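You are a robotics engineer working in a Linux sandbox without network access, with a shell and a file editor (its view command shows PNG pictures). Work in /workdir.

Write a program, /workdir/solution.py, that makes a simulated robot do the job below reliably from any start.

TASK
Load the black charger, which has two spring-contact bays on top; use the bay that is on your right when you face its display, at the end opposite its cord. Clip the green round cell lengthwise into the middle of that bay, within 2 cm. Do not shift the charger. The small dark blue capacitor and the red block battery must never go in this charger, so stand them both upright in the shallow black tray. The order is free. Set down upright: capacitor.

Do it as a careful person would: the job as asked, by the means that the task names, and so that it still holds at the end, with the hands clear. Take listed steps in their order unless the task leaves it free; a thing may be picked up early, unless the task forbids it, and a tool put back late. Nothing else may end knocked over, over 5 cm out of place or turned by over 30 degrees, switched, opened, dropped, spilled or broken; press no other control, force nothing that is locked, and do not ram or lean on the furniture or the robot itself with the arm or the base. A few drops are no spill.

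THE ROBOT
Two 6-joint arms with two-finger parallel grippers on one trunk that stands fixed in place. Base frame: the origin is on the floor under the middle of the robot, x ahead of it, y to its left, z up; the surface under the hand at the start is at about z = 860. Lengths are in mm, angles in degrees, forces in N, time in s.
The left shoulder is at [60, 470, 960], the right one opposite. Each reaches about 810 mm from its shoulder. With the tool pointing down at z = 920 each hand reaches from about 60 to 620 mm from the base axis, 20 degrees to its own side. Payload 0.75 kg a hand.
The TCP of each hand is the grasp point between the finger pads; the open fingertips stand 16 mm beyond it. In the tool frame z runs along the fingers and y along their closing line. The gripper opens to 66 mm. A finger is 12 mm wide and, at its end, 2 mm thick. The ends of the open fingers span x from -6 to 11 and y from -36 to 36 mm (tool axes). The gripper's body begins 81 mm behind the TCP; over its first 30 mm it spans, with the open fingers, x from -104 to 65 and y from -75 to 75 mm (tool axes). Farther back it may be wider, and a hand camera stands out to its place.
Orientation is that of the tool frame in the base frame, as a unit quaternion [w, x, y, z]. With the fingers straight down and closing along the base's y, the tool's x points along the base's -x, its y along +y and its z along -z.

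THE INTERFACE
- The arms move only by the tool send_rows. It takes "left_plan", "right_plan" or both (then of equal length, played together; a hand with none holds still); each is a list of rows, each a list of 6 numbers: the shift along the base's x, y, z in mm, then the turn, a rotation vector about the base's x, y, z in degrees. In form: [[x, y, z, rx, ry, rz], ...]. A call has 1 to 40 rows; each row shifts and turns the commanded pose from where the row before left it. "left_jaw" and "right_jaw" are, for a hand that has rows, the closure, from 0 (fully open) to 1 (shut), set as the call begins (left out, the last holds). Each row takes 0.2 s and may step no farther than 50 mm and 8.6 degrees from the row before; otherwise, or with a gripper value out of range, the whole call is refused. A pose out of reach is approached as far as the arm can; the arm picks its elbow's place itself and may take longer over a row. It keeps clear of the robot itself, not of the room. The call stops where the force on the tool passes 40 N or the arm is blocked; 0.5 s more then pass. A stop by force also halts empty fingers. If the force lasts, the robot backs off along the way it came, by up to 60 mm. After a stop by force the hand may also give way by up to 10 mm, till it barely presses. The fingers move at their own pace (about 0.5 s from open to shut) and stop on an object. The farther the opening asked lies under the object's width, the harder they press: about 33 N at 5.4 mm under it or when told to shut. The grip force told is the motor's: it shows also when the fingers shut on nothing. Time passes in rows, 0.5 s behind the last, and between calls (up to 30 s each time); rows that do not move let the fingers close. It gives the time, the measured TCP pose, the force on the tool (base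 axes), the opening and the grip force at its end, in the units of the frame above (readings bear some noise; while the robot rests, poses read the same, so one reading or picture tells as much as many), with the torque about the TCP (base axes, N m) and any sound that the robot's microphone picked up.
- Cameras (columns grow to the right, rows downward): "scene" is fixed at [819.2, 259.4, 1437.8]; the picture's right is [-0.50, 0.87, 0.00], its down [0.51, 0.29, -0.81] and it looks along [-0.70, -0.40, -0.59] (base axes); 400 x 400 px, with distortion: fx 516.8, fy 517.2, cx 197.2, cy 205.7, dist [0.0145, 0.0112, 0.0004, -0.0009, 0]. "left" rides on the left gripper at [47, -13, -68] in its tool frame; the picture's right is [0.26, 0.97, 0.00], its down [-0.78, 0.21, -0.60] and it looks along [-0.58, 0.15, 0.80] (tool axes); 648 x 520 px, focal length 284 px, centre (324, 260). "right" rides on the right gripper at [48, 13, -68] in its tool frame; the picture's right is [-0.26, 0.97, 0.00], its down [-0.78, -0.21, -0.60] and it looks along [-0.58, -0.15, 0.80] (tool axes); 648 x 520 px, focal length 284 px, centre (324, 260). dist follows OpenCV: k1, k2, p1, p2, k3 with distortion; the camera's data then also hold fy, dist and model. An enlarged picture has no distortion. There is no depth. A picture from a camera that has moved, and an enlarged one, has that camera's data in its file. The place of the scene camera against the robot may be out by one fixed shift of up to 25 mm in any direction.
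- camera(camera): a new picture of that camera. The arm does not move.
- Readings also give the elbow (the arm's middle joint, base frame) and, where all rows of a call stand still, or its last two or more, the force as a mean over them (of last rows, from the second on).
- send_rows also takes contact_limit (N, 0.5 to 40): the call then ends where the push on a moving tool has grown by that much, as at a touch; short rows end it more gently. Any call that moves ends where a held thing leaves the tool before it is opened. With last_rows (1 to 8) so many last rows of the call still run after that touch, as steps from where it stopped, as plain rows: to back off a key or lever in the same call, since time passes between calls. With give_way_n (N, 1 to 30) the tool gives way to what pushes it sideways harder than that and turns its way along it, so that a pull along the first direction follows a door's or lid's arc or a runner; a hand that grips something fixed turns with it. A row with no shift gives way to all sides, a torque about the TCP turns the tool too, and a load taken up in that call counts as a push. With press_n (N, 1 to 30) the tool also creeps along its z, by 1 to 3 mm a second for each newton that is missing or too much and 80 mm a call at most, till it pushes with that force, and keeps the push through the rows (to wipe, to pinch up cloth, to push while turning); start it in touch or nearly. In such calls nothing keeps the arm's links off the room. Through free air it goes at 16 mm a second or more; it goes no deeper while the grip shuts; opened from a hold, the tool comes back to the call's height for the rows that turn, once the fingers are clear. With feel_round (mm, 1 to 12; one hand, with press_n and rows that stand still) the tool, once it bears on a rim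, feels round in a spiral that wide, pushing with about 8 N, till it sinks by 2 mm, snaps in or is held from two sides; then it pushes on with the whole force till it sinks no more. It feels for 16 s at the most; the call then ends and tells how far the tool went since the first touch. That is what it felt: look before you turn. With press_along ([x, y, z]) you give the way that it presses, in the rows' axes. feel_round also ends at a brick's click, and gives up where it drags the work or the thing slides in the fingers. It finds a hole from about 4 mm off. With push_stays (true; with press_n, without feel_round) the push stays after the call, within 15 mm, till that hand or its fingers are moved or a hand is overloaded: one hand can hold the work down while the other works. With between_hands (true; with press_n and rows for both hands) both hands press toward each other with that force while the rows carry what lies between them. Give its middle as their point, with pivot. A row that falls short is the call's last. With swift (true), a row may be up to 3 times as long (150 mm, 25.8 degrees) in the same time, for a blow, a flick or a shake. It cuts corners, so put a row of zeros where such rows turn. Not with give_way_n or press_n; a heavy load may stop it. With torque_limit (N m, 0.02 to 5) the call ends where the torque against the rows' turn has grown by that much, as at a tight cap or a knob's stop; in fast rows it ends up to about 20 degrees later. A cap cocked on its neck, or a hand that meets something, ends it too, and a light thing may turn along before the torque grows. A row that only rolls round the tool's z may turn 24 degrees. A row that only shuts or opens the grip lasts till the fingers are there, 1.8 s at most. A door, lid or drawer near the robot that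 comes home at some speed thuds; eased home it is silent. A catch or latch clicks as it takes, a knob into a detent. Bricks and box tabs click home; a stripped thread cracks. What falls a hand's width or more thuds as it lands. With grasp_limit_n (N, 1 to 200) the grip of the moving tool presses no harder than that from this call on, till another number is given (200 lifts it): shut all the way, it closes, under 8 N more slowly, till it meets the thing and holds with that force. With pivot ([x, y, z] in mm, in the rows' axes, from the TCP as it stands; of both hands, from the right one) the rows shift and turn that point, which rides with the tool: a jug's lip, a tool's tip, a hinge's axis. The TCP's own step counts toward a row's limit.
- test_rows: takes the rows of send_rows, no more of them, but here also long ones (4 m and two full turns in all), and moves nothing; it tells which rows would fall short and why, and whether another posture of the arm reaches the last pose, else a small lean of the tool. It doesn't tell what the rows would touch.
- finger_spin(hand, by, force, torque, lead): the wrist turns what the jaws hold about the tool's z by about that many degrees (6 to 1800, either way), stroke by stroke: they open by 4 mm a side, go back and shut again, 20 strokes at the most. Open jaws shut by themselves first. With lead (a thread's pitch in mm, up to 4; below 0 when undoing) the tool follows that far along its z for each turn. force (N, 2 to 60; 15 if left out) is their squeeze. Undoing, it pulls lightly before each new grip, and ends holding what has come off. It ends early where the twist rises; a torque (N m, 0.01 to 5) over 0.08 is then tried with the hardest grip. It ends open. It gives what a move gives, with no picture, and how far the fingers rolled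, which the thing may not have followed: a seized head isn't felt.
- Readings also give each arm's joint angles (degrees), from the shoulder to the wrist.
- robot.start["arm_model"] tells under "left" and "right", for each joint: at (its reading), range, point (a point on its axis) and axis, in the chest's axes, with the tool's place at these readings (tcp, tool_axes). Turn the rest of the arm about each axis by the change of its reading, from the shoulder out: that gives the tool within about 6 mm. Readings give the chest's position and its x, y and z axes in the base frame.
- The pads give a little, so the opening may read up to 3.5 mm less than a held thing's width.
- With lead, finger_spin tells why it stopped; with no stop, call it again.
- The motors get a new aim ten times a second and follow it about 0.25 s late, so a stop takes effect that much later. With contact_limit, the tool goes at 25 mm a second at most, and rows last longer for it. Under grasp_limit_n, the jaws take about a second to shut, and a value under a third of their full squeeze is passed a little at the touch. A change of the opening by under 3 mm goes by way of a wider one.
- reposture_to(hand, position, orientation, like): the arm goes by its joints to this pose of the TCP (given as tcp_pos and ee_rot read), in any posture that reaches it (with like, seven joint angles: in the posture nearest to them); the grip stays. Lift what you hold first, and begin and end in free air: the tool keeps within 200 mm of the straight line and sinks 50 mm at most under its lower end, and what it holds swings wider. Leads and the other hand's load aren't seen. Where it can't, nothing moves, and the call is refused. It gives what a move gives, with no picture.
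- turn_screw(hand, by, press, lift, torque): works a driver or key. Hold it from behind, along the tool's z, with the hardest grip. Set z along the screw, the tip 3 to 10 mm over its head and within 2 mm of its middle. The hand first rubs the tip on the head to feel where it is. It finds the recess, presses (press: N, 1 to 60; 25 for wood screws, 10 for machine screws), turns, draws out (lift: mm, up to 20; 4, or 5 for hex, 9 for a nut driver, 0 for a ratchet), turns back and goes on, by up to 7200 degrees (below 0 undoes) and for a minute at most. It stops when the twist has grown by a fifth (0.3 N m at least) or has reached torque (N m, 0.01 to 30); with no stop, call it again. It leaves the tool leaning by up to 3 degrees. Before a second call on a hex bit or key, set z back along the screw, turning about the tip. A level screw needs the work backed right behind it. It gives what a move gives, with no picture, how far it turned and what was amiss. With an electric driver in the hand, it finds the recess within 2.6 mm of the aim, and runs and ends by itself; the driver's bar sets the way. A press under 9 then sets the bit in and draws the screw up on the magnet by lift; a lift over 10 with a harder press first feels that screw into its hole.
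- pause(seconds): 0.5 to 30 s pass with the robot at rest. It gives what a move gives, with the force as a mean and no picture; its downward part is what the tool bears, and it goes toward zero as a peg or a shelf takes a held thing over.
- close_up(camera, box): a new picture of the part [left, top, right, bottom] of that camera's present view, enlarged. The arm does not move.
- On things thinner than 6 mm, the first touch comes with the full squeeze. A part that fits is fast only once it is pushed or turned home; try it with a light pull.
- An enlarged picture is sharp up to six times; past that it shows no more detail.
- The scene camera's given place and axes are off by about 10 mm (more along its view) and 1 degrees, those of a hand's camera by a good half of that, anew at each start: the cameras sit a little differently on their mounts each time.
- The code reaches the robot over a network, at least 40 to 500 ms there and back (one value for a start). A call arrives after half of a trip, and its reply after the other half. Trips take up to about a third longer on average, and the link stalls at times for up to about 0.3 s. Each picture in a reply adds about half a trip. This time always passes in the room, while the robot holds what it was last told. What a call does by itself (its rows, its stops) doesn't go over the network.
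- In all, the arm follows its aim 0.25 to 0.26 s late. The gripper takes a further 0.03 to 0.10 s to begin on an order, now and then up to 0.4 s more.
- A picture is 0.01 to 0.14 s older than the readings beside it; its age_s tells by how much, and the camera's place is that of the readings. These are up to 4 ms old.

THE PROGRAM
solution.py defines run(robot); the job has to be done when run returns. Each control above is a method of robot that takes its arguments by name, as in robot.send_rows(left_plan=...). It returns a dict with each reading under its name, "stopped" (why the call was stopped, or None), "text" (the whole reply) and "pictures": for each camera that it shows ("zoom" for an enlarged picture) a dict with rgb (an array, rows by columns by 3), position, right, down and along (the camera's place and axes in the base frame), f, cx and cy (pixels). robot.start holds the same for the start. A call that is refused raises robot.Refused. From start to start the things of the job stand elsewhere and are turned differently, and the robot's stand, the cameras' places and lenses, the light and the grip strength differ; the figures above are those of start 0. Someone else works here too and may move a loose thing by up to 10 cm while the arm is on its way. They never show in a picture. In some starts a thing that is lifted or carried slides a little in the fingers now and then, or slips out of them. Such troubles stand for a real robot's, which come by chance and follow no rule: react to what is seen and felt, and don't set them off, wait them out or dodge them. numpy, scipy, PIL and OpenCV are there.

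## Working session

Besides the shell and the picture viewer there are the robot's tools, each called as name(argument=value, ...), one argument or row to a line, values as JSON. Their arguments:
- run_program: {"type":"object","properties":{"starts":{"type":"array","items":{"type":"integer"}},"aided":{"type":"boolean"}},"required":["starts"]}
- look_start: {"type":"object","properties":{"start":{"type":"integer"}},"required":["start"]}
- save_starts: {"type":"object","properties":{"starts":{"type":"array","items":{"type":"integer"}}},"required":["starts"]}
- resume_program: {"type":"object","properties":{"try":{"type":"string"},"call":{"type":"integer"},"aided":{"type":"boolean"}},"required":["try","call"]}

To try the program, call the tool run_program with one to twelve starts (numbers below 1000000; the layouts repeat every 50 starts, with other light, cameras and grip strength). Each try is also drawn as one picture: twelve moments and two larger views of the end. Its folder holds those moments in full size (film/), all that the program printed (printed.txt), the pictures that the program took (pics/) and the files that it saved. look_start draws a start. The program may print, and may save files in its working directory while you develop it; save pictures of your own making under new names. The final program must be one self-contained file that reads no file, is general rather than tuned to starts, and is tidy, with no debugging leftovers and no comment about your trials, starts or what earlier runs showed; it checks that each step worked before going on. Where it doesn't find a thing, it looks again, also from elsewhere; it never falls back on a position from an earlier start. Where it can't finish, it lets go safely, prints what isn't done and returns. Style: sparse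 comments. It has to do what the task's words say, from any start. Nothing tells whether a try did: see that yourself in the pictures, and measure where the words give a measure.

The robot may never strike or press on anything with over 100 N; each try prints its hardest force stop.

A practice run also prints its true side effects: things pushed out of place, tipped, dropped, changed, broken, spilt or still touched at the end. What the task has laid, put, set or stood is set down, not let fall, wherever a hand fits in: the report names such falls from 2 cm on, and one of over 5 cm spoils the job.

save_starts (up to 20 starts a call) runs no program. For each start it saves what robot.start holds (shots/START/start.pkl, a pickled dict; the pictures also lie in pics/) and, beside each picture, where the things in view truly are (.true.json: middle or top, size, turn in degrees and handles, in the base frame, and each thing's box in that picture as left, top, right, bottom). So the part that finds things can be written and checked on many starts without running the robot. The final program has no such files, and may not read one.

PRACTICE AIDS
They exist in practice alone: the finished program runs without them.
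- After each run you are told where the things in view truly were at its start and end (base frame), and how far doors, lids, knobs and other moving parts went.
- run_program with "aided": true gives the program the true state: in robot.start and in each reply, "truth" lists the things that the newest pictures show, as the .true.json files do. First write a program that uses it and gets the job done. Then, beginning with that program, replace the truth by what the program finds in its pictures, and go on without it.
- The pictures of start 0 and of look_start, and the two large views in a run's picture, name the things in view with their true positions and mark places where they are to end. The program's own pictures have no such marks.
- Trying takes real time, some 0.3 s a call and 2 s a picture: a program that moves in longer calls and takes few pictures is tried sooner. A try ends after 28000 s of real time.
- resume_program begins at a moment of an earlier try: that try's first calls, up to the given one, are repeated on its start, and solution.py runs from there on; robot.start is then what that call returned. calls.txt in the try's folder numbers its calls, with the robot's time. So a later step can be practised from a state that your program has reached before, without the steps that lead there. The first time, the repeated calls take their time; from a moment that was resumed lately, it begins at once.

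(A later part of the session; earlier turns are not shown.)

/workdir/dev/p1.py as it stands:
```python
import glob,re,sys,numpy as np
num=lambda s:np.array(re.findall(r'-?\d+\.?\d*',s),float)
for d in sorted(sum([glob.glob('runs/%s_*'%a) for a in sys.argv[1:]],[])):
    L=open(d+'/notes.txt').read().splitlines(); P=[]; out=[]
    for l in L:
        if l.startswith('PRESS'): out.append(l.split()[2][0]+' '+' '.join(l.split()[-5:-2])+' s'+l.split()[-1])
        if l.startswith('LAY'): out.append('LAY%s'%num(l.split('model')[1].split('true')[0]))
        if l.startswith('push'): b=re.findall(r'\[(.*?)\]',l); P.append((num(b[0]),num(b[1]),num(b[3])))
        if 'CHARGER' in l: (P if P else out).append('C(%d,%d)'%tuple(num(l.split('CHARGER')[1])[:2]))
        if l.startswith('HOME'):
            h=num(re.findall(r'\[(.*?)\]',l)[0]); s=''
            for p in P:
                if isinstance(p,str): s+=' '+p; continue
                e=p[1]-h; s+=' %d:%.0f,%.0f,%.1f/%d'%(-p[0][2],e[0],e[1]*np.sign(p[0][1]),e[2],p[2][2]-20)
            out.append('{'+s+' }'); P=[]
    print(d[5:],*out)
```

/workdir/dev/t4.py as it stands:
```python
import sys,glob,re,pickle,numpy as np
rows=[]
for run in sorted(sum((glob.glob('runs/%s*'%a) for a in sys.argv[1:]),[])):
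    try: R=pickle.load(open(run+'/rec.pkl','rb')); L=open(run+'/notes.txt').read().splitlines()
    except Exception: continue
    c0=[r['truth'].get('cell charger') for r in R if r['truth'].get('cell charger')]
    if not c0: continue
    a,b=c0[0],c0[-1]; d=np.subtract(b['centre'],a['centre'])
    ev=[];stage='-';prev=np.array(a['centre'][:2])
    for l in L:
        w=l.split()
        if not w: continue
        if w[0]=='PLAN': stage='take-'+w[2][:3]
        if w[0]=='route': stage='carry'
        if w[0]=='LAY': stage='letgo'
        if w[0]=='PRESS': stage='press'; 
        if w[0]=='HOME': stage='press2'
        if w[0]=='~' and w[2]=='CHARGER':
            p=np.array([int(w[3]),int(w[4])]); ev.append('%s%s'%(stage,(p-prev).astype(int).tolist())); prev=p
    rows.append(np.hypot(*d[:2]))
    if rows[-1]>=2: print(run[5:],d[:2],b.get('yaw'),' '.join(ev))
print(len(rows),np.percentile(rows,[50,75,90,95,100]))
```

run_program(
  starts=[46,6023,20003,103,12030,33631,36,34037,33224,33020,31916,32119],
  aided=true,
)

```text
start 46: the program ran to its end; ended at 122 s after 110 calls; force stops 0; side effects: none; picture: runs/042_start46/film.png
truly, at the start (base frame, mm): rechargeable cell middle [337.0, -1.0, 867.0], turned 0.0 degrees; right charger bay top [498.0, 50.0, 896.0], turned 0.0 degrees; capacitor middle [476.0, 138.0, 875.0], turned -61.0 degrees; antistatic tray top [430.0, -200.0, 863.0], turned 0.0 degrees; block battery middle [331.0, 210.0, 884.0], turned -82.0 degrees; antistatic tray middle [430.0, -200.0, 871.0], turned 0.0 degrees; left contact spring middle [463.0, 25.0, 903.0], slid to -0.0 (shut 0.0, open 3.0); cell charger middle [480.0, 50.0, 883.0], turned 0.0 degrees; right contact spring middle [498.0, 25.0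, 903.0], slid to -0.0 (shut 0.0, open 3.0); cell charger cord middle [505.0, 203.0, 877.0]; cell charger plug middle [490.0, 300.0, 881.0], turned 0.0 degrees; antistatic brush middle [540.0, 220.0, 868.0], turned 0.0 degrees; cleaning cloth middle [368.0, 368.0, 861.0]; supply lead plug middle [588.0, 0.0, 863.0], turned -90.0 degrees; blue audio board middle [585.0, 282.0, 865.0], turned -98.0 degrees; four-port controller board middle [626.0, -324.0, 882.0], turned -90.0 degrees
truly, at the end (base frame, mm): rechargeable cell middle [496.0, 51.0, 903.0], turned 0.0 degrees; right charger bay top [498.0, 50.0, 896.0], turned 0.0 degrees; capacitor middle [476.0, 138.0, 875.0], turned -61.0 degrees; antistatic tray top [430.0, -200.0, 863.0], turned 0.0 degrees; block battery middle [331.0, 210.0, 884.0], turned -82.0 degrees; cleaning cloth middle [368.0, 368.0, 861.0]; cell charger plug middle [490.0, 300.0, 881.0], turned 0.0 degrees; antistatic tray middle [430.0, -200.0, 871.0], turned 0.0 degrees; cell charger cord middle [505.0, 203.0, 877.0]; antistatic brush middle [540.0, 220.0, 868.0], turned 0.0 degrees; blue audio board middle [585.0, 282.0, 865.0], turned -98.0 degrees; four-port controller board middle [626.0, -324.0, 882.0], turned -90.0 degrees; card loader board middle [640.0, -463.0, 882.0], turned -88.0 degrees; cell charger middle [480.0, 50.0, 883.0], turned 0.0 degrees; left contact spring middle [463.0, 25.0, 903.0], slid to -0.0 (shut 0.0, open 3.0); disc hub middle [670.0, -453.0, 919.0], turned to -0.0 degrees (shut 0.0, open 360.0)
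truly, parts that move: left contact spring slides from 0 (shut) to 3 (open) mm: -0 at the start, -0 to -0 on the way, -0 at the end; right contact spring slides from 0 (shut) to 3 (open) mm: -0 at the start, -0 to 1.3 on the way, 1.1 at the end; ultrasonic bath power switch turns from -12 (shut) to 12 (open) degrees: -12 at the start, -12 to -12 on the way, -12 at the end; disc hub turns from 0 (shut) to 360 (open) degrees: -0 at the start, -0 to -0 on the way, -0 at the end; output button slides from 0 (shut) to 2 (open) mm: -0 at the start, -0 to -0 on the way, -0 at the end; fan push switch slides from 0 (shut) to 3 (open) mm: -0 at the start, -0 to -0 on the way, -0 at the end; voltage dial turns from 0 (shut) to 240 (open) degrees: 0 at the start, 0 to 0 on the way, 0 at the end
Done: the cell in the charger

start 6023: the program ran to its end; ended at 117 s after 116 calls; force stops 0; side effects: none; picture: runs/042_start6023/film.png
truly, at the start (base frame, mm): rechargeable cell middle [298.0, -113.0, 867.0], turned 0.0 degrees; right charger bay top [448.0, 0.0, 896.0], turned 0.0 degrees; capacitor middle [346.0, 60.0, 875.0], turned -9.0 degrees; antistatic tray top [380.0, -250.0, 863.0], turned 0.0 degrees; block battery middle [330.0, 216.0, 884.0], turned 103.0 degrees; antistatic tray middle [380.0, -250.0, 871.0], turned 0.0 degrees; left contact spring middle [413.0, -25.0, 903.0], slid to -0.0 (shut 0.0, open 3.0); cell charger middle [430.0, 0.0, 883.0], turned 0.0 degrees; cell charger cord middle [451.0, 152.0, 878.0]; right contact spring middle [448.0, -25.0, 903.0], slid to -0.0 (shut 0.0, open 3.0); cell charger plug middle [440.0, 250.0, 881.0], turned 0.0 degrees; cleaning cloth middle [318.0, 318.0, 861.0]; antistatic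 brush middle [490.0, 170.0, 868.0], turned 0.0 degrees; four-port controller board middle [576.0, -374.0, 882.0], turned -90.0 degrees; supply lead plug middle [538.0, -50.0, 863.0], turned -90.0 degrees; fan push switch middle [630.0, -341.0, 903.0], slid to -0.0 (shut 0.0, open 3.0)
truly, at the end (base frame, mm): rechargeable cell middle [448.0, 1.0, 903.0], turned 0.0 degrees; right charger bay top [447.0, 0.0, 896.0], turned 0.0 degrees; capacitor middle [346.0, 60.0, 875.0], turned -9.0 degrees; antistatic tray top [380.0, -250.0, 863.0], turned 0.0 degrees; block battery middle [330.0, 216.0, 884.0], turned 103.0 degrees; cleaning cloth middle [318.0, 318.0, 861.0]; antistatic tray middle [380.0, -250.0, 871.0], turned 0.0 degrees; cell charger plug middle [440.0, 250.0, 881.0], turned 0.0 degrees; cell charger cord middle [451.0, 152.0, 878.0]; four-port controller board middle [576.0, -374.0, 882.0], turned -90.0 degrees; antistatic brush middle [490.0, 170.0, 868.0], turned 0.0 degrees; card loader board middle [590.0, -513.0, 882.0], turned -88.0 degrees; fan push switch middle [630.0, -341.0, 903.0], slid to -0.0 (shut 0.0, open 3.0); disc hub middle [620.0, -503.0, 919.0], turned to -0.0 degrees (shut 0.0, open 360.0); left contact spring middle [412.0, -25.0, 903.0], slid to -0.0 (shut 0.0, open 3.0); silicone soldering mat middle [614.0, -447.0, 864.0], turned -89.0 degrees
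truly, parts that move: left contact spring slides from 0 (shut) to 3 (open) mm: -0 at the start, -0 to -0 on the way, -0 at the end; right contact spring slides from 0 (shut) to 3 (open) mm: -0 at the start, -0 to 1.2 on the way, 1.2 at the end; fan push switch slides from 0 (shut) to 3 (open) mm: -0 at the start, -0 to -0 on the way, -0 at the end; ultrasonic bath power switch turns from -12 (shut) to 12 (open) degrees: -12 at the start, -12 to -12 on the way, -12 at the end; disc hub turns from 0 (shut) to 360 (open) degrees: -0 at the start, -0 to -0 on the way, -0 at the end; fan rotor turns from 0 (shut) to 360 (open) degrees: 0 at the start, 0 to 0 on the way, 0 at the end; voltage dial turns from 0 (shut) to 240 (open) degrees: 0 at the start, 0 to 0 on the way, 0 at the end; output button slides from 0 (shut) to 2 (open) mm: -0 at the start, -0 to -0 on the way, -0 at the end
Done: the cell in the charger

start 20003: the program ran to its end; ended at 116 s after 112 calls; force stops 0; side effects: none; picture: runs/042_start20003/film.png
truly, at the start (base frame, mm): rechargeable cell middle [330.0, -194.0, 867.0], turned 0.0 degrees; right charger bay top [498.0, 0.0, 896.0], turned 0.0 degrees; capacitor middle [407.0, 81.0, 875.0], turned -173.0 degrees; antistatic tray top [430.0, -250.0, 863.0], turned 0.0 degrees; block battery middle [330.0, 209.0, 884.0], turned 96.0 degrees; antistatic tray middle [430.0, -250.0, 871.0], turned 0.0 degrees; left contact spring middle [463.0, -25.0, 903.0], slid to -0.0 (shut 0.0, open 3.0); cell charger middle [480.0, 0.0, 883.0], turned 0.0 degrees; right contact spring middle [498.0, -25.0, 903.0], slid to -0.0 (shut 0.0, open 3.0); cell charger cord middle [501.0, 152.0, 878.0]; cell charger plug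 middle [490.0, 250.0, 881.0], turned 0.0 degrees; cleaning cloth middle [368.0, 318.0, 861.0]; antistatic brush middle [540.0, 170.0, 868.0], turned 0.0 degrees; supply lead plug middle [588.0, -50.0, 863.0], turned -90.0 degrees; blue audio board middle [585.0, 232.0, 865.0], turned -98.0 degrees; four-port controller board middle [626.0, -374.0, 882.0], turned -90.0 degrees
truly, at the end (base frame, mm): rechargeable cell middle [497.0, 0.0, 903.0], turned -1.0 degrees; right charger bay top [497.0, 0.0, 896.0], turned 0.0 degrees; capacitor middle [407.0, 81.0, 875.0], turned -173.0 degrees; antistatic tray top [430.0, -250.0, 863.0], turned 0.0 degrees; block battery middle [330.0, 209.0, 884.0], turned 96.0 degrees; cleaning cloth middle [368.0, 318.0, 861.0]; antistatic tray middle [430.0, -250.0, 871.0], turned 0.0 degrees; cell charger plug middle [490.0, 250.0, 881.0], turned 0.0 degrees; cell charger cord middle [501.0, 152.0, 878.0]; four-port controller board middle [626.0, -374.0, 882.0], turned -90.0 degrees; antistatic brush middle [540.0, 170.0, 868.0], turned 0.0 degrees; left contact spring middle [462.0, -26.0, 903.0], slid to -0.0 (shut 0.0, open 3.0); card loader board middle [640.0, -513.0, 882.0], turned -88.0 degrees
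truly, parts that move: left contact spring slides from 0 (shut) to 3 (open) mm: -0 at the start, -0 to -0 on the way, -0 at the end; right contact spring slides from 0 (shut) to 3 (open) mm: -0 at the start, -0 to 1.3 on the way, 1.3 at the end; ultrasonic bath power switch turns from -12 (shut) to 12 (open) degrees: -12 at the start, -12 to -12 on the way, -12 at the end; disc hub turns from 0 (shut) to 360 (open) degrees: -0 at the start, -0 to -0 on the way, -0 at the end; fan push switch slides from 0 (shut) to 3 (open) mm: -0 at the start, -0 to -0 on the way, -0 at the end
Done: the cell in the charger

start 103: the program ran to its end; ended at 155 s after 138 calls; force stops 0; side effects: none; picture: runs/042_start103/film.png
truly, at the start (base frame, mm): rechargeable cell middle [330.0, -194.0, 867.0], turned 0.0 degrees; right charger bay top [498.0, 0.0, 896.0], turned 0.0 degrees; capacitor middle [407.0, 81.0, 875.0], turned -173.0 degrees; antistatic tray top [430.0, -250.0, 863.0], turned 0.0 degrees; block battery middle [330.0, 209.0, 884.0], turned 96.0 degrees; antistatic tray middle [430.0, -250.0, 871.0], turned 0.0 degrees; cell charger middle [480.0, 0.0, 883.0], turned 0.0 degrees; cell charger cord middle [501.0, 152.0, 878.0]; cell charger plug middle [490.0, 250.0, 881.0], turned 0.0 degrees; antistatic brush middle [540.0, 170.0, 868.0], turned 0.0 degrees; cleaning cloth middle [368.0, 318.0, 861.0]; supply lead plug middle [588.0, -50.0, 863.0], turned -90.0 degrees; four-port controller board middle [626.0, -374.0, 882.0], turned -90.0 degrees; blue audio board middle [585.0, 232.0, 865.0], turned -98.0 degrees; fan push switch middle [680.0, -341.0, 903.0], slid to -0.0 (shut 0.0, open 3.0); printed fan bracket middle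 [700.0, -351.0, 890.0], turned -94.0 degrees
truly, at the end (base frame, mm): rechargeable cell middle [497.0, 1.0, 903.0], turned 0.0 degrees; right charger bay top [498.0, 0.0, 896.0], turned 0.0 degrees; capacitor middle [407.0, 81.0, 875.0], turned -173.0 degrees; antistatic tray top [430.0, -250.0, 863.0], turned 0.0 degrees; block battery middle [330.0, 209.0, 884.0], turned 96.0 degrees; cleaning cloth middle [368.0, 318.0, 861.0]; antistatic tray middle [430.0, -250.0, 871.0], turned 0.0 degrees; cell charger plug middle [490.0, 250.0, 881.0], turned 0.0 degrees; lab beaker middle [575.0, 390.0, 907.0], turned -90.0 degrees; jug of flux cleaner middle [556.0, 500.0, 923.0], turned 0.0 degrees; cell charger cord middle [501.0, 152.0, 878.0]; four-port controller board middle [626.0, -374.0, 882.0], turned -90.0 degrees; antistatic brush middle [540.0, 170.0, 868.0], turned 0.0 degrees; blue audio board middle [585.0, 232.0, 865.0], turned -98.0 degrees; left contact spring middle [463.0, -25.0, 903.0], slid to -0.0 (shut 0.0, open 3.0); card loader board middle [640.0, -513.0, 882.0], turned -88.0 degrees
truly, parts that move: fan push switch slides from 0 (shut) to 3 (open) mm: -0 at the start, -0 to -0 on the way, -0 at the end; bath start button slides from 0 (shut) to 2 (open) mm: -0 at the start, -0 to -0 on the way, -0 at the end; ultrasonic bath power switch turns from -12 (shut) to 12 (open) degrees: -12 at the start, -12 to -12 on the way, -12 at the end; left contact spring slides from 0 (shut) to 3 (open) mm: -0 at the start, -0 to -0 on the way, -0 at the end; right contact spring slides from 0 (shut) to 3 (open) mm: -0 at the start, -0 to 1.2 on the way, 1.1 at the end; disc hub turns from 0 (shut) to 360 (open) degrees: -0 at the start, -0 to -0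 on the way, -0 at the end; fan rotor turns from 0 (shut) to 360 (open) degrees: 0 at the start, 0 to 0 on the way, 0 at the end; voltage dial turns from 0 (shut) to 240 (open) degrees: 0 at the start, 0 to 0 on the way, 0 at the end
Done: the cell in the charger

start 12030: the program ran to its end; ended at 150 s after 113 calls; force stops 0; side effects: none; picture: runs/042_start12030/film.png
truly, at the start (base frame, mm): rechargeable cell middle [279.0, 2.0, 867.0], turned 0.0 degrees; right charger bay top [448.0, 100.0, 896.0], turned 0.0 degrees; capacitor middle [426.0, 187.0, 875.0], turned -172.0 degrees; antistatic tray top [380.0, -150.0, 863.0], turned 0.0 degrees; block battery middle [361.0, 291.0, 884.0], turned 86.0 degrees; antistatic tray middle [380.0, -150.0, 871.0], turned 0.0 degrees; cell charger middle [430.0, 100.0, 883.0], turned 0.0 degrees; cell charger cord middle [455.0, 253.0, 877.0]; cell charger plug middle [440.0, 350.0, 881.0], turned 0.0 degrees; antistatic brush middle [490.0, 270.0, 868.0], turned 0.0 degrees; cleaning cloth middle [318.0, 418.0, 861.0]; supply lead plug middle [538.0, 50.0, 863.0], turned -90.0 degrees; blue audio board middle [535.0, 332.0, 865.0], turned -98.0 degrees; supply lead middle [616.0, 149.0, 863.0]; four-port controller board middle [576.0, -274.0, 882.0], turned -90.0 degrees; lab beaker middle [525.0, 490.0, 907.0], turned -90.0 degrees
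truly, at the end (base frame, mm): rechargeable cell middle [447.0, 101.0, 903.0], turned 0.0 degrees; right charger bay top [448.0, 101.0, 896.0], turned 0.0 degrees; capacitor middle [426.0, 187.0, 875.0], turned -172.0 degrees; antistatic tray top [380.0, -150.0, 863.0], turned 0.0 degrees; block battery middle [361.0, 291.0, 884.0], turned 86.0 degrees; cleaning cloth middle [318.0, 418.0, 861.0]; cell charger plug middle [440.0, 351.0, 881.0], turned 0.0 degrees; cell charger cord middle [455.0, 254.0, 877.0]; antistatic brush middle [490.0, 270.0, 868.0], turned 0.0 degrees; antistatic tray middle [380.0, -150.0, 871.0], turned 0.0 degrees; cell charger middle [430.0, 101.0, 883.0], turned 0.0 degrees; left contact spring middle [413.0, 75.0, 903.0], slid to -0.0 (shut 0.0, open 3.0); four-port controller board middle [576.0, -274.0, 882.0], turned -90.0 degrees; right contact spring middle [448.0, 74.0, 903.0], slid to 1.2 (shut 0.0, open 3.0); card loader board middle [590.0, -413.0, 882.0], turned -88.0 degrees; disc hub middle [620.0, -403.0, 919.0], turned to -0.0 degrees (shut 0.0, open 360.0)
truly, parts that move: left contact spring slides from 0 (shut) to 3 (open) mm: -0 at the start, -0 to -0 on the way, -0 at the end; right contact spring slides from 0 (shut) to 3 (open) mm: -0 at the start, -0 to 1.2 on the way, 1.2 at the end; voltage dial turns from 0 (shut) to 240 (open) degrees: 0 at the start, 0 to 0 on the way, 0 at the end; disc hub turns from 0 (shut) to 360 (open) degrees: -0 at the start, -0 to -0 on the way, -0 at the end; fan push switch slides from 0 (shut) to 3 (open) mm: -0 at the start, -0 to -0 on the way, -0 at the end; output button slides from 0 (shut) to 2 (open) mm: -0 at the start, -0 to -0 on the way, -0 at the end
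Done: the cell in the charger

start 33631: the program ran to its end; ended at 161 s after 118 calls; force stops 0; side effects: none; picture: runs/042_start33631/film.png
truly, at the start (base frame, mm): rechargeable cell middle [318.0, -82.0, 867.0], turned 0.0 degrees; right charger bay top [448.0, 50.0, 896.0], turned 0.0 degrees; capacitor middle [256.0, 101.0, 875.0], turned 108.0 degrees; antistatic tray top [380.0, -200.0, 863.0], turned 0.0 degrees; block battery middle [380.0, 218.0, 884.0], turned 102.0 degrees; antistatic tray middle [380.0, -200.0, 871.0], turned 0.0 degrees; left contact spring middle [413.0, 25.0, 903.0], slid to -0.0 (shut 0.0, open 3.0); right contact spring middle [448.0, 25.0, 903.0], slid to -0.0 (shut 0.0, open 3.0); cell charger middle [430.0, 50.0, 883.0], turned 0.0 degrees; cell charger cord middle [451.0, 202.0, 878.0]; supply lead plug middle [538.0, 0.0, 863.0], turned -90.0 degrees; cell charger plug middle [440.0, 300.0, 881.0], turned 0.0 degrees; antistatic brush middle [490.0, 220.0, 868.0], turned 0.0 degrees; cleaning cloth middle [318.0, 368.0, 861.0]; four-port controller board middle [576.0, -324.0, 882.0], turned -90.0 degrees; fan push switch middle [630.0, -291.0, 903.0], slid to -0.0 (shut 0.0, open 3.0)
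truly, at the end (base frame, mm): rechargeable cell middle [448.0, 51.0, 903.0], turned 1.0 degrees; right charger bay top [447.0, 51.0, 896.0], turned 1.0 degrees; capacitor middle [256.0, 101.0, 875.0], turned 108.0 degrees; antistatic tray top [380.0, -200.0, 863.0], turned 0.0 degrees; block battery middle [380.0, 218.0, 884.0], turned 102.0 degrees; cleaning cloth middle [318.0, 368.0, 861.0]; cell charger plug middle [440.0, 300.0, 881.0], turned 0.0 degrees; antistatic tray middle [380.0, -200.0, 871.0], turned 0.0 degrees; cell charger cord middle [451.0, 202.0, 878.0]; antistatic brush middle [490.0, 220.0, 868.0], turned 0.0 degrees; blue audio board middle [535.0, 282.0, 865.0], turned -98.0 degrees; four-port controller board middle [576.0, -324.0, 882.0], turned -90.0 degrees; card loader board middle [590.0, -463.0, 882.0], turned -88.0 degrees; disc hub middle [620.0, -453.0, 919.0], turned to -0.0 degrees (shut 0.0, open 360.0); cell charger middle [430.0, 51.0, 883.0], turned 1.0 degrees; left contact spring middle [413.0, 25.0, 903.0], slid to -0.0 (shut 0.0, open 3.0)
truly, parts that move: left contact spring slides from 0 (shut) to 3 (open) mm: -0 at the start, -0 to -0 on the way, -0 at the end; right contact spring slides from 0 (shut) to 3 (open) mm: -0 at the start, -0 to 1.2 on the way, 1.1 at the end; fan push switch slides from 0 (shut) to 3 (open) mm: -0 at the start, -0 to -0 on the way, -0 at the end; ultrasonic bath power switch turns from -12 (shut) to 12 (open) degrees: -12 at the start, -12 to -12 on the way, -12 at the end; reset lever turns from 0 (shut) to 22 (open) degrees: -0 at the start, -0 to -0 on the way, -0 at the end; disc hub turns from 0 (shut) to 360 (open) degrees: -0 at the start, -0 to -0 on the way, -0 at the end
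Done: the cell in the charger

start 36: the program ran to its end; ended at 111 s after 111 calls; force stops 0; side effects: none; picture: runs/042_start36/film.png
truly, at the start (base frame, mm): rechargeable cell middle [305.0, -93.0, 867.0], turned 0.0 degrees; right charger bay top [448.0, 50.0, 896.0], turned 0.0 degrees; capacitor middle [303.0, 133.0, 875.0], turned 81.0 degrees; antistatic tray top [380.0, -200.0, 863.0], turned 0.0 degrees; block battery middle [288.0, 214.0, 884.0], turned -20.0 degrees; antistatic tray middle [380.0, -200.0, 871.0], turned 0.0 degrees; cell charger middle [430.0, 50.0, 883.0], turned 0.0 degrees; cell charger cord middle [451.0, 202.0, 878.0]; antistatic brush middle [490.0, 220.0, 868.0], turned 0.0 degrees; cell charger plug middle [440.0, 300.0, 881.0], turned 0.0 degrees; supply lead plug middle [538.0, 0.0, 863.0], turned -90.0 degrees; cleaning cloth middle [318.0, 368.0, 861.0]; four-port controller board middle [576.0, -324.0, 882.0], turned -90.0 degrees; fan push switch middle [630.0, -291.0, 903.0], slid to -0.0 (shut 0.0, open 3.0); blue audio board middle [535.0, 282.0, 865.0], turned -98.0 degrees; supply lead middle [616.0, 99.0, 863.0]
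truly, at the end (base frame, mm): rechargeable cell middle [448.0, 50.0, 903.0], turned 0.0 degrees; right charger bay top [448.0, 50.0, 896.0], turned 0.0 degrees; capacitor middle [303.0, 133.0, 875.0], turned 81.0 degrees; antistatic tray top [380.0, -200.0, 863.0], turned 0.0 degrees; block battery middle [288.0, 214.0, 884.0], turned -20.0 degrees; cleaning cloth middle [318.0, 368.0, 861.0]; cell charger plug middle [440.0, 300.0, 881.0], turned 0.0 degrees; antistatic tray middle [380.0, -200.0, 871.0], turned 0.0 degrees; lab beaker middle [525.0, 440.0, 907.0], turned -90.0 degrees; cell charger cord middle [451.0, 202.0, 878.0]; antistatic brush middle [490.0, 220.0, 868.0], turned 0.0 degrees; jug of flux cleaner middle [505.0, 550.0, 923.0], turned 0.0 degrees; blue audio board middle [535.0, 282.0, 865.0], turned -98.0 degrees; four-port controller board middle [576.0, -324.0, 882.0], turned -90.0 degrees; card loader board middle [590.0, -463.0, 882.0], turned -88.0 degrees; ultrasonic bath power switch middle [617.0, 374.0, 891.0], turned to -12.0 degrees (shut -12.0, open 12.0)
truly, parts that move: fan push switch slides from 0 (shut) to 3 (open) mm: -0 at the start, -0 to -0 on the way, -0 at the end; ultrasonic bath power switch turns from -12 (shut) to 12 (open) degrees: -12 at the start, -12 to -12 on the way, -12 at the end; left contact spring slides from 0 (shut) to 3 (open) mm: -0 at the start, -0 to -0 on the way, -0 at the end; right contact spring slides from 0 (shut) to 3 (open) mm: -0 at the start, -0 to 1.1 on the way, 1.1 at the end; disc hub turns from 0 (shut) to 360 (open) degrees: -0 at the start, -0 to -0 on the way, -0 at the end; voltage dial turns from 0 (shut) to 240 (open) degrees: 0 at the start, 0 to 0 on the way, 0 at the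 end
Done: the cell in the charger

start 34037: the program ran to its end; ended at 115 s after 112 calls; force stops 0; side effects: none; picture: runs/042_start34037/film.png
truly, at the start (base frame, mm): rechargeable cell middle [309.0, -51.0, 867.0], turned 0.0 degrees; right charger bay top [448.0, 100.0, 896.0], turned 0.0 degrees; capacitor middle [306.0, 128.0, 875.0], turned 16.0 degrees; antistatic tray top [380.0, -150.0, 863.0], turned 0.0 degrees; block battery middle [384.0, 284.0, 884.0], turned -136.0 degrees; cell charger cord middle [451.0, 252.0, 878.0]; left contact spring middle [413.0, 75.0, 903.0], slid to -0.0 (shut 0.0, open 3.0); cell charger middle [430.0, 100.0, 883.0], turned 0.0 degrees; cell charger plug middle [440.0, 350.0, 881.0], turned 0.0 degrees; antistatic brush middle [490.0, 270.0, 868.0], turned 0.0 degrees; antistatic tray middle [380.0, -150.0, 871.0], turned 0.0 degrees; blue audio board middle [535.0, 332.0, 865.0], turned -98.0 degrees; cleaning cloth middle [318.0, 418.0, 861.0]; supply lead plug middle [538.0, 50.0, 863.0], turned -90.0 degrees; supply lead middle [616.0, 149.0, 863.0]; lab beaker middle [525.0, 490.0, 907.0], turned -90.0 degrees
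truly, at the end (base frame, mm): rechargeable cell middle [447.0, 101.0, 903.0], turned 1.0 degrees; right charger bay top [448.0, 100.0, 896.0], turned 0.0 degrees; capacitor middle [306.0, 128.0, 875.0], turned 16.0 degrees; antistatic tray top [380.0, -150.0, 863.0], turned 0.0 degrees; block battery middle [384.0, 284.0, 884.0], turned -136.0 degrees; cleaning cloth middle [318.0, 418.0, 861.0]; cell charger plug middle [440.0, 350.0, 881.0], turned 0.0 degrees; cell charger cord middle [451.0, 252.0, 878.0]; antistatic brush middle [490.0, 270.0, 868.0], turned 0.0 degrees; antistatic tray middle [380.0, -150.0, 871.0], turned 0.0 degrees; lab beaker middle [525.0, 490.0, 907.0], turned -90.0 degrees; blue audio board middle [535.0, 332.0, 865.0], turned -98.0 degrees; jug of flux cleaner middle [506.0, 600.0, 923.0], turned 0.0 degrees; cell charger middle [430.0, 100.0, 883.0], turned 0.0 degrees; left contact spring middle [413.0, 75.0, 903.0], slid to -0.0 (shut 0.0, open 3.0); four-port controller board middle [576.0, -274.0, 882.0], turned -90.0 degrees
truly, parts that move: left contact spring slides from 0 (shut) to 3 (open) mm: -0 at the start, -0 to -0 on the way, -0 at the end; right contact spring slides from 0 (shut) to 3 (open) mm: -0 at the start, -0 to 1.2 on the way, 1.1 at the end; voltage dial turns from 0 (shut) to 240 (open) degrees: 0 at the start, 0 to 0 on the way, 0 at the end; disc hub turns from 0 (shut) to 360 (open) degrees: -0 at the start, -0 to -0 on the way, -0 at the end; fan push switch slides from 0 (shut) to 3 (open) mm: -0 at the start, -0 to -0 on the way, -0 at the end; output button slides from 0 (shut) to 2 (open) mm: -0 at the start, -0 to -0 on the way, -0 at the end
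Done: the cell in the charger

start 33224: the program ran to its end; ended at 144 s after 139 calls; force stops 0; side effects: none; picture: runs/042_start33224/film.png
truly, at the start (base frame, mm): rechargeable cell middle [311.0, 73.0, 867.0], turned 0.0 degrees; right charger bay top [448.0, 100.0, 896.0], turned 0.0 degrees; capacitor middle [420.0, 209.0, 875.0], turned 143.0 degrees; antistatic tray top [380.0, -150.0, 863.0], turned 0.0 degrees; block battery middle [298.0, 304.0, 884.0], turned -21.0 degrees; cell charger cord middle [452.0, 253.0, 877.0]; cell charger plug middle [440.0, 350.0, 881.0], turned 0.0 degrees; left contact spring middle [413.0, 75.0, 903.0], slid to -0.0 (shut 0.0, open 3.0); antistatic tray middle [380.0, -150.0, 871.0], turned 0.0 degrees; antistatic brush middle [490.0, 270.0, 868.0], turned 0.0 degrees; cell charger middle [430.0, 100.0, 883.0], turned 0.0 degrees; cleaning cloth middle [318.0, 418.0, 861.0]; blue audio board middle [535.0, 332.0, 865.0], turned -98.0 degrees; supply lead plug middle [538.0, 50.0, 863.0], turned -90.0 degrees; lab beaker middle [525.0, 490.0, 907.0], turned -90.0 degrees; supply lead middle [616.0, 149.0, 863.0]
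truly, at the end (base frame, mm): rechargeable cell middle [448.0, 102.0, 903.0], turned 1.0 degrees; right charger bay top [448.0, 102.0, 896.0], turned 1.0 degrees; capacitor middle [419.0, 209.0, 875.0], turned 144.0 degrees; antistatic tray top [380.0, -150.0, 863.0], turned 0.0 degrees; block battery middle [298.0, 304.0, 884.0], turned -21.0 degrees; cleaning cloth middle [318.0, 418.0, 861.0]; cell charger plug middle [440.0, 351.0, 881.0], turned 0.0 degrees; cell charger cord middle [452.0, 254.0, 877.0]; antistatic brush middle [490.0, 271.0, 868.0], turned -1.0 degrees; antistatic tray middle [380.0, -150.0, 871.0], turned 0.0 degrees; blue audio board middle [535.0, 332.0, 865.0], turned -98.0 degrees; cell charger middle [430.0, 101.0, 883.0], turned 1.0 degrees; left contact spring middle [413.0, 76.0, 903.0], slid to -0.0 (shut 0.0, open 3.0); four-port controller board middle [576.0, -274.0, 882.0], turned -90.0 degrees; card loader board middle [590.0, -413.0, 882.0], turned -88.0 degrees; right contact spring middle [448.0, 75.0, 903.0], slid to 1.1 (shut 0.0, open 3.0)
truly, parts that move: left contact spring slides from 0 (shut) to 3 (open) mm: -0 at the start, -0 to -0 on the way, -0 at the end; right contact spring slides from 0 (shut) to 3 (open) mm: -0 at the start, -0 to 1.5 on the way, 1.1 at the end; disc hub turns from 0 (shut) to 360 (open) degrees: -0 at the start, -0 to -0 on the way, -0 at the end; fan push switch slides from 0 (shut) to 3 (open) mm: -0 at the start, -0 to -0 on the way, -0 at the end
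Done: the cell in the charger

start 33020: the program ran to its end; ended at 135 s after 138 calls; force stops 0; side effects: none; picture: runs/042_start33020/film.png
truly, at the start (base frame, mm): rechargeable cell middle [307.0, -48.0, 867.0], turned 0.0 degrees; right charger bay top [448.0, 100.0, 896.0], turned 0.0 degrees; capacitor middle [330.0, 227.0, 875.0], turned -174.0 degrees; antistatic tray top [380.0, -150.0, 863.0], turned 0.0 degrees; block battery middle [398.0, 267.0, 884.0], turned 114.0 degrees; cell charger cord middle [451.0, 252.0, 878.0]; cell charger plug middle [440.0, 350.0, 881.0], turned 0.0 degrees; left contact spring middle [413.0, 75.0, 903.0], slid to -0.0 (shut 0.0, open 3.0); cell charger middle [430.0, 100.0, 883.0], turned 0.0 degrees; antistatic brush middle [490.0, 270.0, 868.0], turned 0.0 degrees; antistatic tray middle [380.0, -150.0, 871.0], turned 0.0 degrees; cleaning cloth middle [318.0, 418.0, 861.0]; blue audio board middle [535.0, 332.0, 865.0], turned -98.0 degrees; supply lead plug middle [538.0, 50.0, 863.0], turned -90.0 degrees; lab beaker middle [525.0, 490.0, 907.0], turned -90.0 degrees; supply lead middle [616.0, 149.0, 863.0]
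truly, at the end (base frame, mm): rechargeable cell middle [447.0, 100.0, 903.0], turned 0.0 degrees; right charger bay top [448.0, 100.0, 896.0], turned 0.0 degrees; capacitor middle [330.0, 227.0, 875.0], turned -174.0 degrees; antistatic tray top [380.0, -150.0, 863.0], turned 0.0 degrees; block battery middle [398.0, 267.0, 884.0], turned 114.0 degrees; cleaning cloth middle [318.0, 418.0, 861.0]; cell charger plug middle [440.0, 350.0, 881.0], turned 0.0 degrees; cell charger cord middle [451.0, 252.0, 878.0]; antistatic brush middle [490.0, 270.0, 868.0], turned 0.0 degrees; antistatic tray middle [380.0, -150.0, 871.0], turned 0.0 degrees; cell charger middle [430.0, 100.0, 883.0], turned 0.0 degrees; left contact spring middle [413.0, 75.0, 903.0], slid to -0.0 (shut 0.0, open 3.0); four-port controller board middle [576.0, -274.0, 882.0], turned -90.0 degrees; card loader board middle [590.0, -413.0, 882.0], turned -88.0 degrees; right contact spring middle [448.0, 74.0, 903.0], slid to 1.1 (shut 0.0, open 3.0); disc hub middle [620.0, -403.0, 919.0], turned to -0.0 degrees (shut 0.0, open 360.0)
truly, parts that move: left contact spring slides from 0 (shut) to 3 (open) mm: -0 at the start, -0 to -0 on the way, -0 at the end; ultrasonic bath power switch turns from -12 (shut) to 12 (open) degrees: -12 at the start, -12 to -12 on the way, -12 at the end; bath start button slides from 0 (shut) to 2 (open) mm: -0 at the start, -0 to -0 on the way, -0 at the end; voltage dial turns from 0 (shut) to 240 (open) degrees: 0 at the start, 0 to 0 on the way, 0 at the end; right contact spring slides from 0 (shut) to 3 (open) mm: -0 at the start, -0 to 1.2 on the way, 1.1 at the end; disc hub turns from 0 (shut) to 360 (open) degrees: -0 at the start, -0 to -0 on the way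, -0 at the end; fan push switch slides from 0 (shut) to 3 (open) mm: -0 at the start, -0 to -0 on the way, -0 at the end; reset lever turns from 0 (shut) to 22 (open) degrees: -0 at the start, -0 to -0 on the way, -0 at the end
Done: the cell in the charger

start 31916: the program ran to its end; ended at 116 s after 112 calls; force stops 0; side effects: none; picture: runs/042_start31916/film.png
truly, at the start (base frame, mm): rechargeable cell middle [264.0, -14.0, 867.0], turned 0.0 degrees; right charger bay top [448.0, 100.0, 896.0], turned 0.0 degrees; capacitor middle [263.0, 219.0, 875.0], turned -34.0 degrees; antistatic tray top [380.0, -150.0, 863.0], turned 0.0 degrees; block battery middle [293.0, 296.0, 884.0], turned -83.0 degrees; cell charger cord middle [451.0, 252.0, 878.0]; left contact spring middle [413.0, 75.0, 903.0], slid to -0.0 (shut 0.0, open 3.0); cell charger middle [430.0, 100.0, 883.0], turned 0.0 degrees; antistatic tray middle [380.0, -150.0, 871.0], turned 0.0 degrees; cell charger plug middle [440.0, 350.0, 881.0], turned 0.0 degrees; antistatic brush middle [490.0, 270.0, 868.0], turned 0.0 degrees; blue audio board middle [535.0, 332.0, 865.0], turned -98.0 degrees; cleaning cloth middle [318.0, 418.0, 861.0]; supply lead plug middle [538.0, 50.0, 863.0], turned -90.0 degrees; supply lead middle [616.0, 149.0, 863.0]; lab beaker middle [525.0, 490.0, 907.0], turned -90.0 degrees
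truly, at the end (base frame, mm): rechargeable cell middle [446.0, 101.0, 903.0], turned 0.0 degrees; right charger bay top [448.0, 101.0, 896.0], turned 0.0 degrees; capacitor middle [263.0, 219.0, 875.0], turned -34.0 degrees; antistatic tray top [380.0, -150.0, 863.0], turned 0.0 degrees; block battery middle [293.0, 296.0, 884.0], turned -83.0 degrees; cleaning cloth middle [318.0, 418.0, 861.0]; cell charger plug middle [440.0, 350.0, 881.0], turned 0.0 degrees; cell charger cord middle [451.0, 252.0, 878.0]; antistatic brush middle [490.0, 270.0, 868.0], turned 0.0 degrees; antistatic tray middle [380.0, -150.0, 871.0], turned 0.0 degrees; blue audio board middle [535.0, 332.0, 865.0], turned -98.0 degrees; cell charger middle [430.0, 101.0, 883.0], turned 0.0 degrees; left contact spring middle [413.0, 75.0, 903.0], slid to -0.0 (shut 0.0, open 3.0); four-port controller board middle [576.0, -274.0, 882.0], turned -90.0 degrees; card loader board middle [590.0, -413.0, 882.0], turned -88.0 degrees; right contact spring middle [448.0, 74.0, 903.0], slid to 1.1 (shut 0.0, open 3.0)
truly, parts that move: left contact spring slides from 0 (shut) to 3 (open) mm: -0 at the start, -0 to -0 on the way, -0 at the end; right contact spring slides from 0 (shut) to 3 (open) mm: -0 at the start, -0 to 1.1 on the way, 1.1 at the end; disc hub turns from 0 (shut) to 360 (open) degrees: -0 at the start, -0 to -0 on the way, -0 at the end; fan push switch slides from 0 (shut) to 3 (open) mm: -0 at the start, -0 to -0 on the way, -0 at the end; reset lever turns from 0 (shut) to 22 (open) degrees: -0 at the start, -0 to -0 on the way, -0 at the end; voltage dial turns from 0 (shut) to 240 (open) degrees: 0 at the start, 0 to 0 on the way, 0 at the end
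Done: the cell in the charger

start 32119: the program ran to its end; ended at 119 s after 111 calls; force stops 0; side effects: none; picture: runs/042_start32119/film.png
truly, at the start (base frame, mm): rechargeable cell middle [318.0, 4.0, 867.0], turned 0.0 degrees; right charger bay top [498.0, 100.0, 896.0], turned 0.0 degrees; capacitor middle [447.0, 179.0, 875.0], turned -178.0 degrees; antistatic tray top [430.0, -150.0, 863.0], turned 0.0 degrees; block battery middle [339.0, 277.0, 884.0], turned 118.0 degrees; antistatic tray middle [430.0, -150.0, 871.0], turned 0.0 degrees; cell charger middle [480.0, 100.0, 883.0], turned 0.0 degrees; cell charger cord middle [501.0, 252.0, 878.0]; cell charger plug middle [490.0, 350.0, 881.0], turned 0.0 degrees; antistatic brush middle [540.0, 270.0, 868.0], turned 0.0 degrees; cleaning cloth middle [368.0, 418.0, 861.0]; supply lead plug middle [588.0, 50.0, 863.0], turned -90.0 degrees; four-port controller board middle [626.0, -274.0, 882.0], turned -90.0 degrees; blue audio board middle [585.0, 332.0, 865.0], turned -98.0 degrees; fan push switch middle [680.0, -241.0, 903.0], slid to -0.0 (shut 0.0, open 3.0); supply lead middle [666.0, 149.0, 863.0]
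truly, at the end (base frame, mm): rechargeable cell middle [496.0, 101.0, 903.0], turned 0.0 degrees; right charger bay top [498.0, 100.0, 896.0], turned 0.0 degrees; capacitor middle [447.0, 179.0, 875.0], turned -178.0 degrees; antistatic tray top [430.0, -150.0, 863.0], turned 0.0 degrees; cleaning cloth middle [368.0, 418.0, 861.0]; cell charger plug middle [490.0, 350.0, 881.0], turned 0.0 degrees; cell charger cord middle [501.0, 252.0, 878.0]; antistatic tray middle [430.0, -150.0, 871.0], turned 0.0 degrees; antistatic brush middle [540.0, 270.0, 868.0], turned 0.0 degrees; lab beaker middle [575.0, 490.0, 907.0], turned -90.0 degrees; blue audio board middle [585.0, 332.0, 865.0], turned -98.0 degrees; cell charger middle [480.0, 100.0, 883.0], turned 0.0 degrees; left contact spring middle [463.0, 75.0, 903.0], slid to -0.0 (shut 0.0, open 3.0); four-port controller board middle [626.0, -274.0, 882.0], turned -90.0 degrees; right contact spring middle [498.0, 74.0, 903.0], slid to 1.1 (shut 0.0, open 3.0); card loader board middle [640.0, -413.0, 882.0], turned -88.0 degrees
truly, parts that move: fan push switch slides from 0 (shut) to 3 (open) mm: -0 at the start, -0 to -0 on the way, -0 at the end; ultrasonic bath power switch turns from -12 (shut) to 12 (open) degrees: -12 at the start, -12 to -12 on the way, -12 at the end; left contact spring slides from 0 (shut) to 3 (open) mm: -0 at the start, -0 to -0 on the way, -0 at the end; right contact spring slides from 0 (shut) to 3 (open) mm: -0 at the start, -0 to 1.7 on the way, 1.1 at the end; disc hub turns from 0 (shut) to 360 (open) degrees: -0 at the start, -0 to -0 on the way, -0 at the end
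Done: the cell in the charger
```

```bash
cd /workdir && cp dev/final_v1.py solution.py; python3 dev/p1.py 042 | cut -c1-300; python3 dev/t4.py 042; for d in runs/042_*; do echo -n "${d:14} "; grep "^LOW" $d/notes.txt | sed 's/LOW [0-9]* //; s/true.*\] \[/ /; s/  */ /g' | awk '{printf "%s | ",$0}'; echo; done | cut -c1-230
```

```text
042_start103 LAY[18.   0.9  7. ] r y95 p-29 r-10 s563 { 4:-4,2,0.7/0 } { 4:-0,2,0.4/0 } r y95 p-29 r-10 s563 { 4:-1,0,0.2/0 } { 4:0,-1,-0.6/0 }
042_start12030 C(430,101) LAY[16.9  1.3  8.6] l y-88 p-10 r0 s534 { 4:-2,1,1.1/1 } { 4:0,0,-2.5/0 }
042_start20003 LAY[16.6  1.4  9.6] r y94 p-39 r-4 s552 { 4:-2,0,-0.5/0 } { 4:0,-0,-1.6/0 }
042_start31916 LAY[16.7  1.8  8.9] C(430,101) l y-88 p-10 r0 s539 { 4:-2,0,5.1/3 7:-2,2,-0.9/0 } { 4:1,-1,-0.3/0 }
042_start32119 LAY[15.8  1.8  7.3] l y91 p19 r0 s549 { 4:-1,2,-0.3/0 } { 4:-0,-0,-1.4/0 }
042_start33020 LAY[17.6  1.3  9.2] l y-89 p-10 r0 s541 { 4:-1,4,8.6/5 7:-1,7,6.5/5 10:0,10,-1.4/0 } { 4:1,-1,-1.3/0 } l y-89 p-10 r0 s541 { 4:1,-1,-0.7/0 } { 4:0,-1,-1.0/0 }
042_start33224 C(430,102) LAY[16.4  2.3  6.1] l y-89 p0 r0 s554 { 4:-2,1,7.8/4 7:-2,4,7.6/4 10:-1,5,6.0/4 13:-0,9,3.0/1 16:-0,10,-1.2/0 } C(430,101) { 4:-0,1,-1.1/0 } l y-89 p0 r0 s555 { 4:-1,1,-1.4/0 } { 4:0,-0,-0.9/0 }
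042_start33631 C(430,51) LAY[17.4  1.4  6.2] l y91 p19 r0 s539 { 4:1,4,0.3/0 C(430,51) } { 4:0,0,-1.5/0 }
042_start34037 C(430,101) LAY[18.   2.5  8.8] l y90 p9 r0 s538 { 4:-2,0,0.4/1 } C(430,100) { 4:-0,1,-2.1/0 }
042_start36 LAY[18.1  1.5  6.7] l y-89 p-20 r0 s555 { 4:2,3,7.8/5 7:3,7,4.2/3 10:4,9,-0.2/0 } { 4:1,-2,-1.3/0 }
042_start46 LAY[17.9  2.1  8.5] l y85 p29 r-4 s554 { 4:-2,2,5.6/4 7:-2,4,-0.7/0 } { 4:-1,1,-0.7/0 }
042_start6023 LAY[18.3  0.9  6.6] l y-92 p-29 r4 s547 { 4:1,4,-0.5/0 } { 4:0,1,-0.6/0 }
12 [0. 1. 1. 1. 1.]
103 [17.5 -1. 11. ] [16.1 -1.8 10.5] 899.0, 927.0] | [17.5 -0.5 8. ] [18.3 -1. 10. ] 899.0, 926.0] | [17.5 2.6 7.5] [18. 0.9 7. ] 896.0, 923.0] | 
12030 [17.5 -1. 11. ] [16. 0.5 8.2] 899.0, 925.0] | [17.5 -0.5 8. ] [18.8 -0.9 8.7] 899.0, 925.0] | [17.5 2.6 7.5] [16.9 1.3 8.6] 899.0, 925.0] | 
20003 [17.5 -1. 11. ] [18.5 -1. 10.7] 901.0, 927.0] | [17.5 -0.5 8. ] [16.4 0.2 6.4] 896.0, 922.0] | [17.5 2.6 7.5] [16.6 1.4 9.6] 899.0, 926.0] | 
31916 [17.5 -1. 11. ] [19.9 -1.6 11.2] 901.0, 927.0] | [17.5 -0.5 8. ] [17.5 -1.8 8.8] 899.0, 925.0] | [17.5 2.6 7.5] [16.7 1.8 8.9] 899.0, 925.0] | 
32119 [17.5 -1. 11. ] [19.5 0.1 12.5] 903.0, 930.0] | [17.5 -0.5 8. ] [17. -0.4 7.4] 898.0, 924.0] | [17.5 2.6 7.5] [15.8 1.8 7.3] 898.0, 924.0] | 
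33020 [17.5 -1. 11. ] [17.7 -0.2 9.8] 899.0, 925.0] | [17.5 -0.5 8. ] [18.1 0.3 7.2] 897.0, 923.0] | [17.5 2.6 7.5] [17.6 1.3 9.2] 899.0, 925.0] | 
33224 [17.5 -1. 11. ] [18.4 -0.9 14.7] 904.0, 930.0] | [17.5 -0.5 8. ] [17.5 -1.1 6.3] 896.0, 922.0] | [17.5 2.6 7.5] [16.4 2.3 6.1] 896.0, 922.0] | 
33631 [17.5 -1. 11. ] [16.9 -0.8 12.9] 903.0, 930.0] | [17.5 -0.5 8. ] [19. -0. 7.8] 898.0, 924.0] | [17.5 2.6 7.5] [17.4 1.4 6.2] 897.0, 923.0] | 
34037 [17.5 -1. 11. ] [18.1 -1.4 11.9] 903.0, 928.0] | [17.5 -0.5 8. ] [17.6 0.4 7.1] 898.0, 923.0] | [17.5 2.6 7.5] [18. 2.5 8.8] 900.0, 925.0] | 
36 [17.5 -1. 11. ] [17.3 -1.2 10.9] 899.0, 934.0] | [17.5 -0.5 8. ] [16.9 0.2 7.7] 896.0, 930.0] | [17.5 2.6 7.5] [18.1 1.5 6.7] 895.0, 930.0] | 
46 [17.5 -1. 11. ] [16.9 -0.5 9.5] 901.0, 927.0] | [17.5 -0.5 8. ] [18. -0.1 8.5] 900.0, 926.0] | [17.5 2.6 7.5] [17.9 2.1 8.5] 900.0, 926.0] | 
6023 [17.5 -1. 11. ] [17.1 -1.4 12.5] 901.0, 930.0] | [17.5 -0.5 8. ] [17.8 -1.1 9.6] 898.0, 927.0] | [17.5 2.6 7.5] [18.3 0.9 6.6] 895.0, 924.0] | 
```

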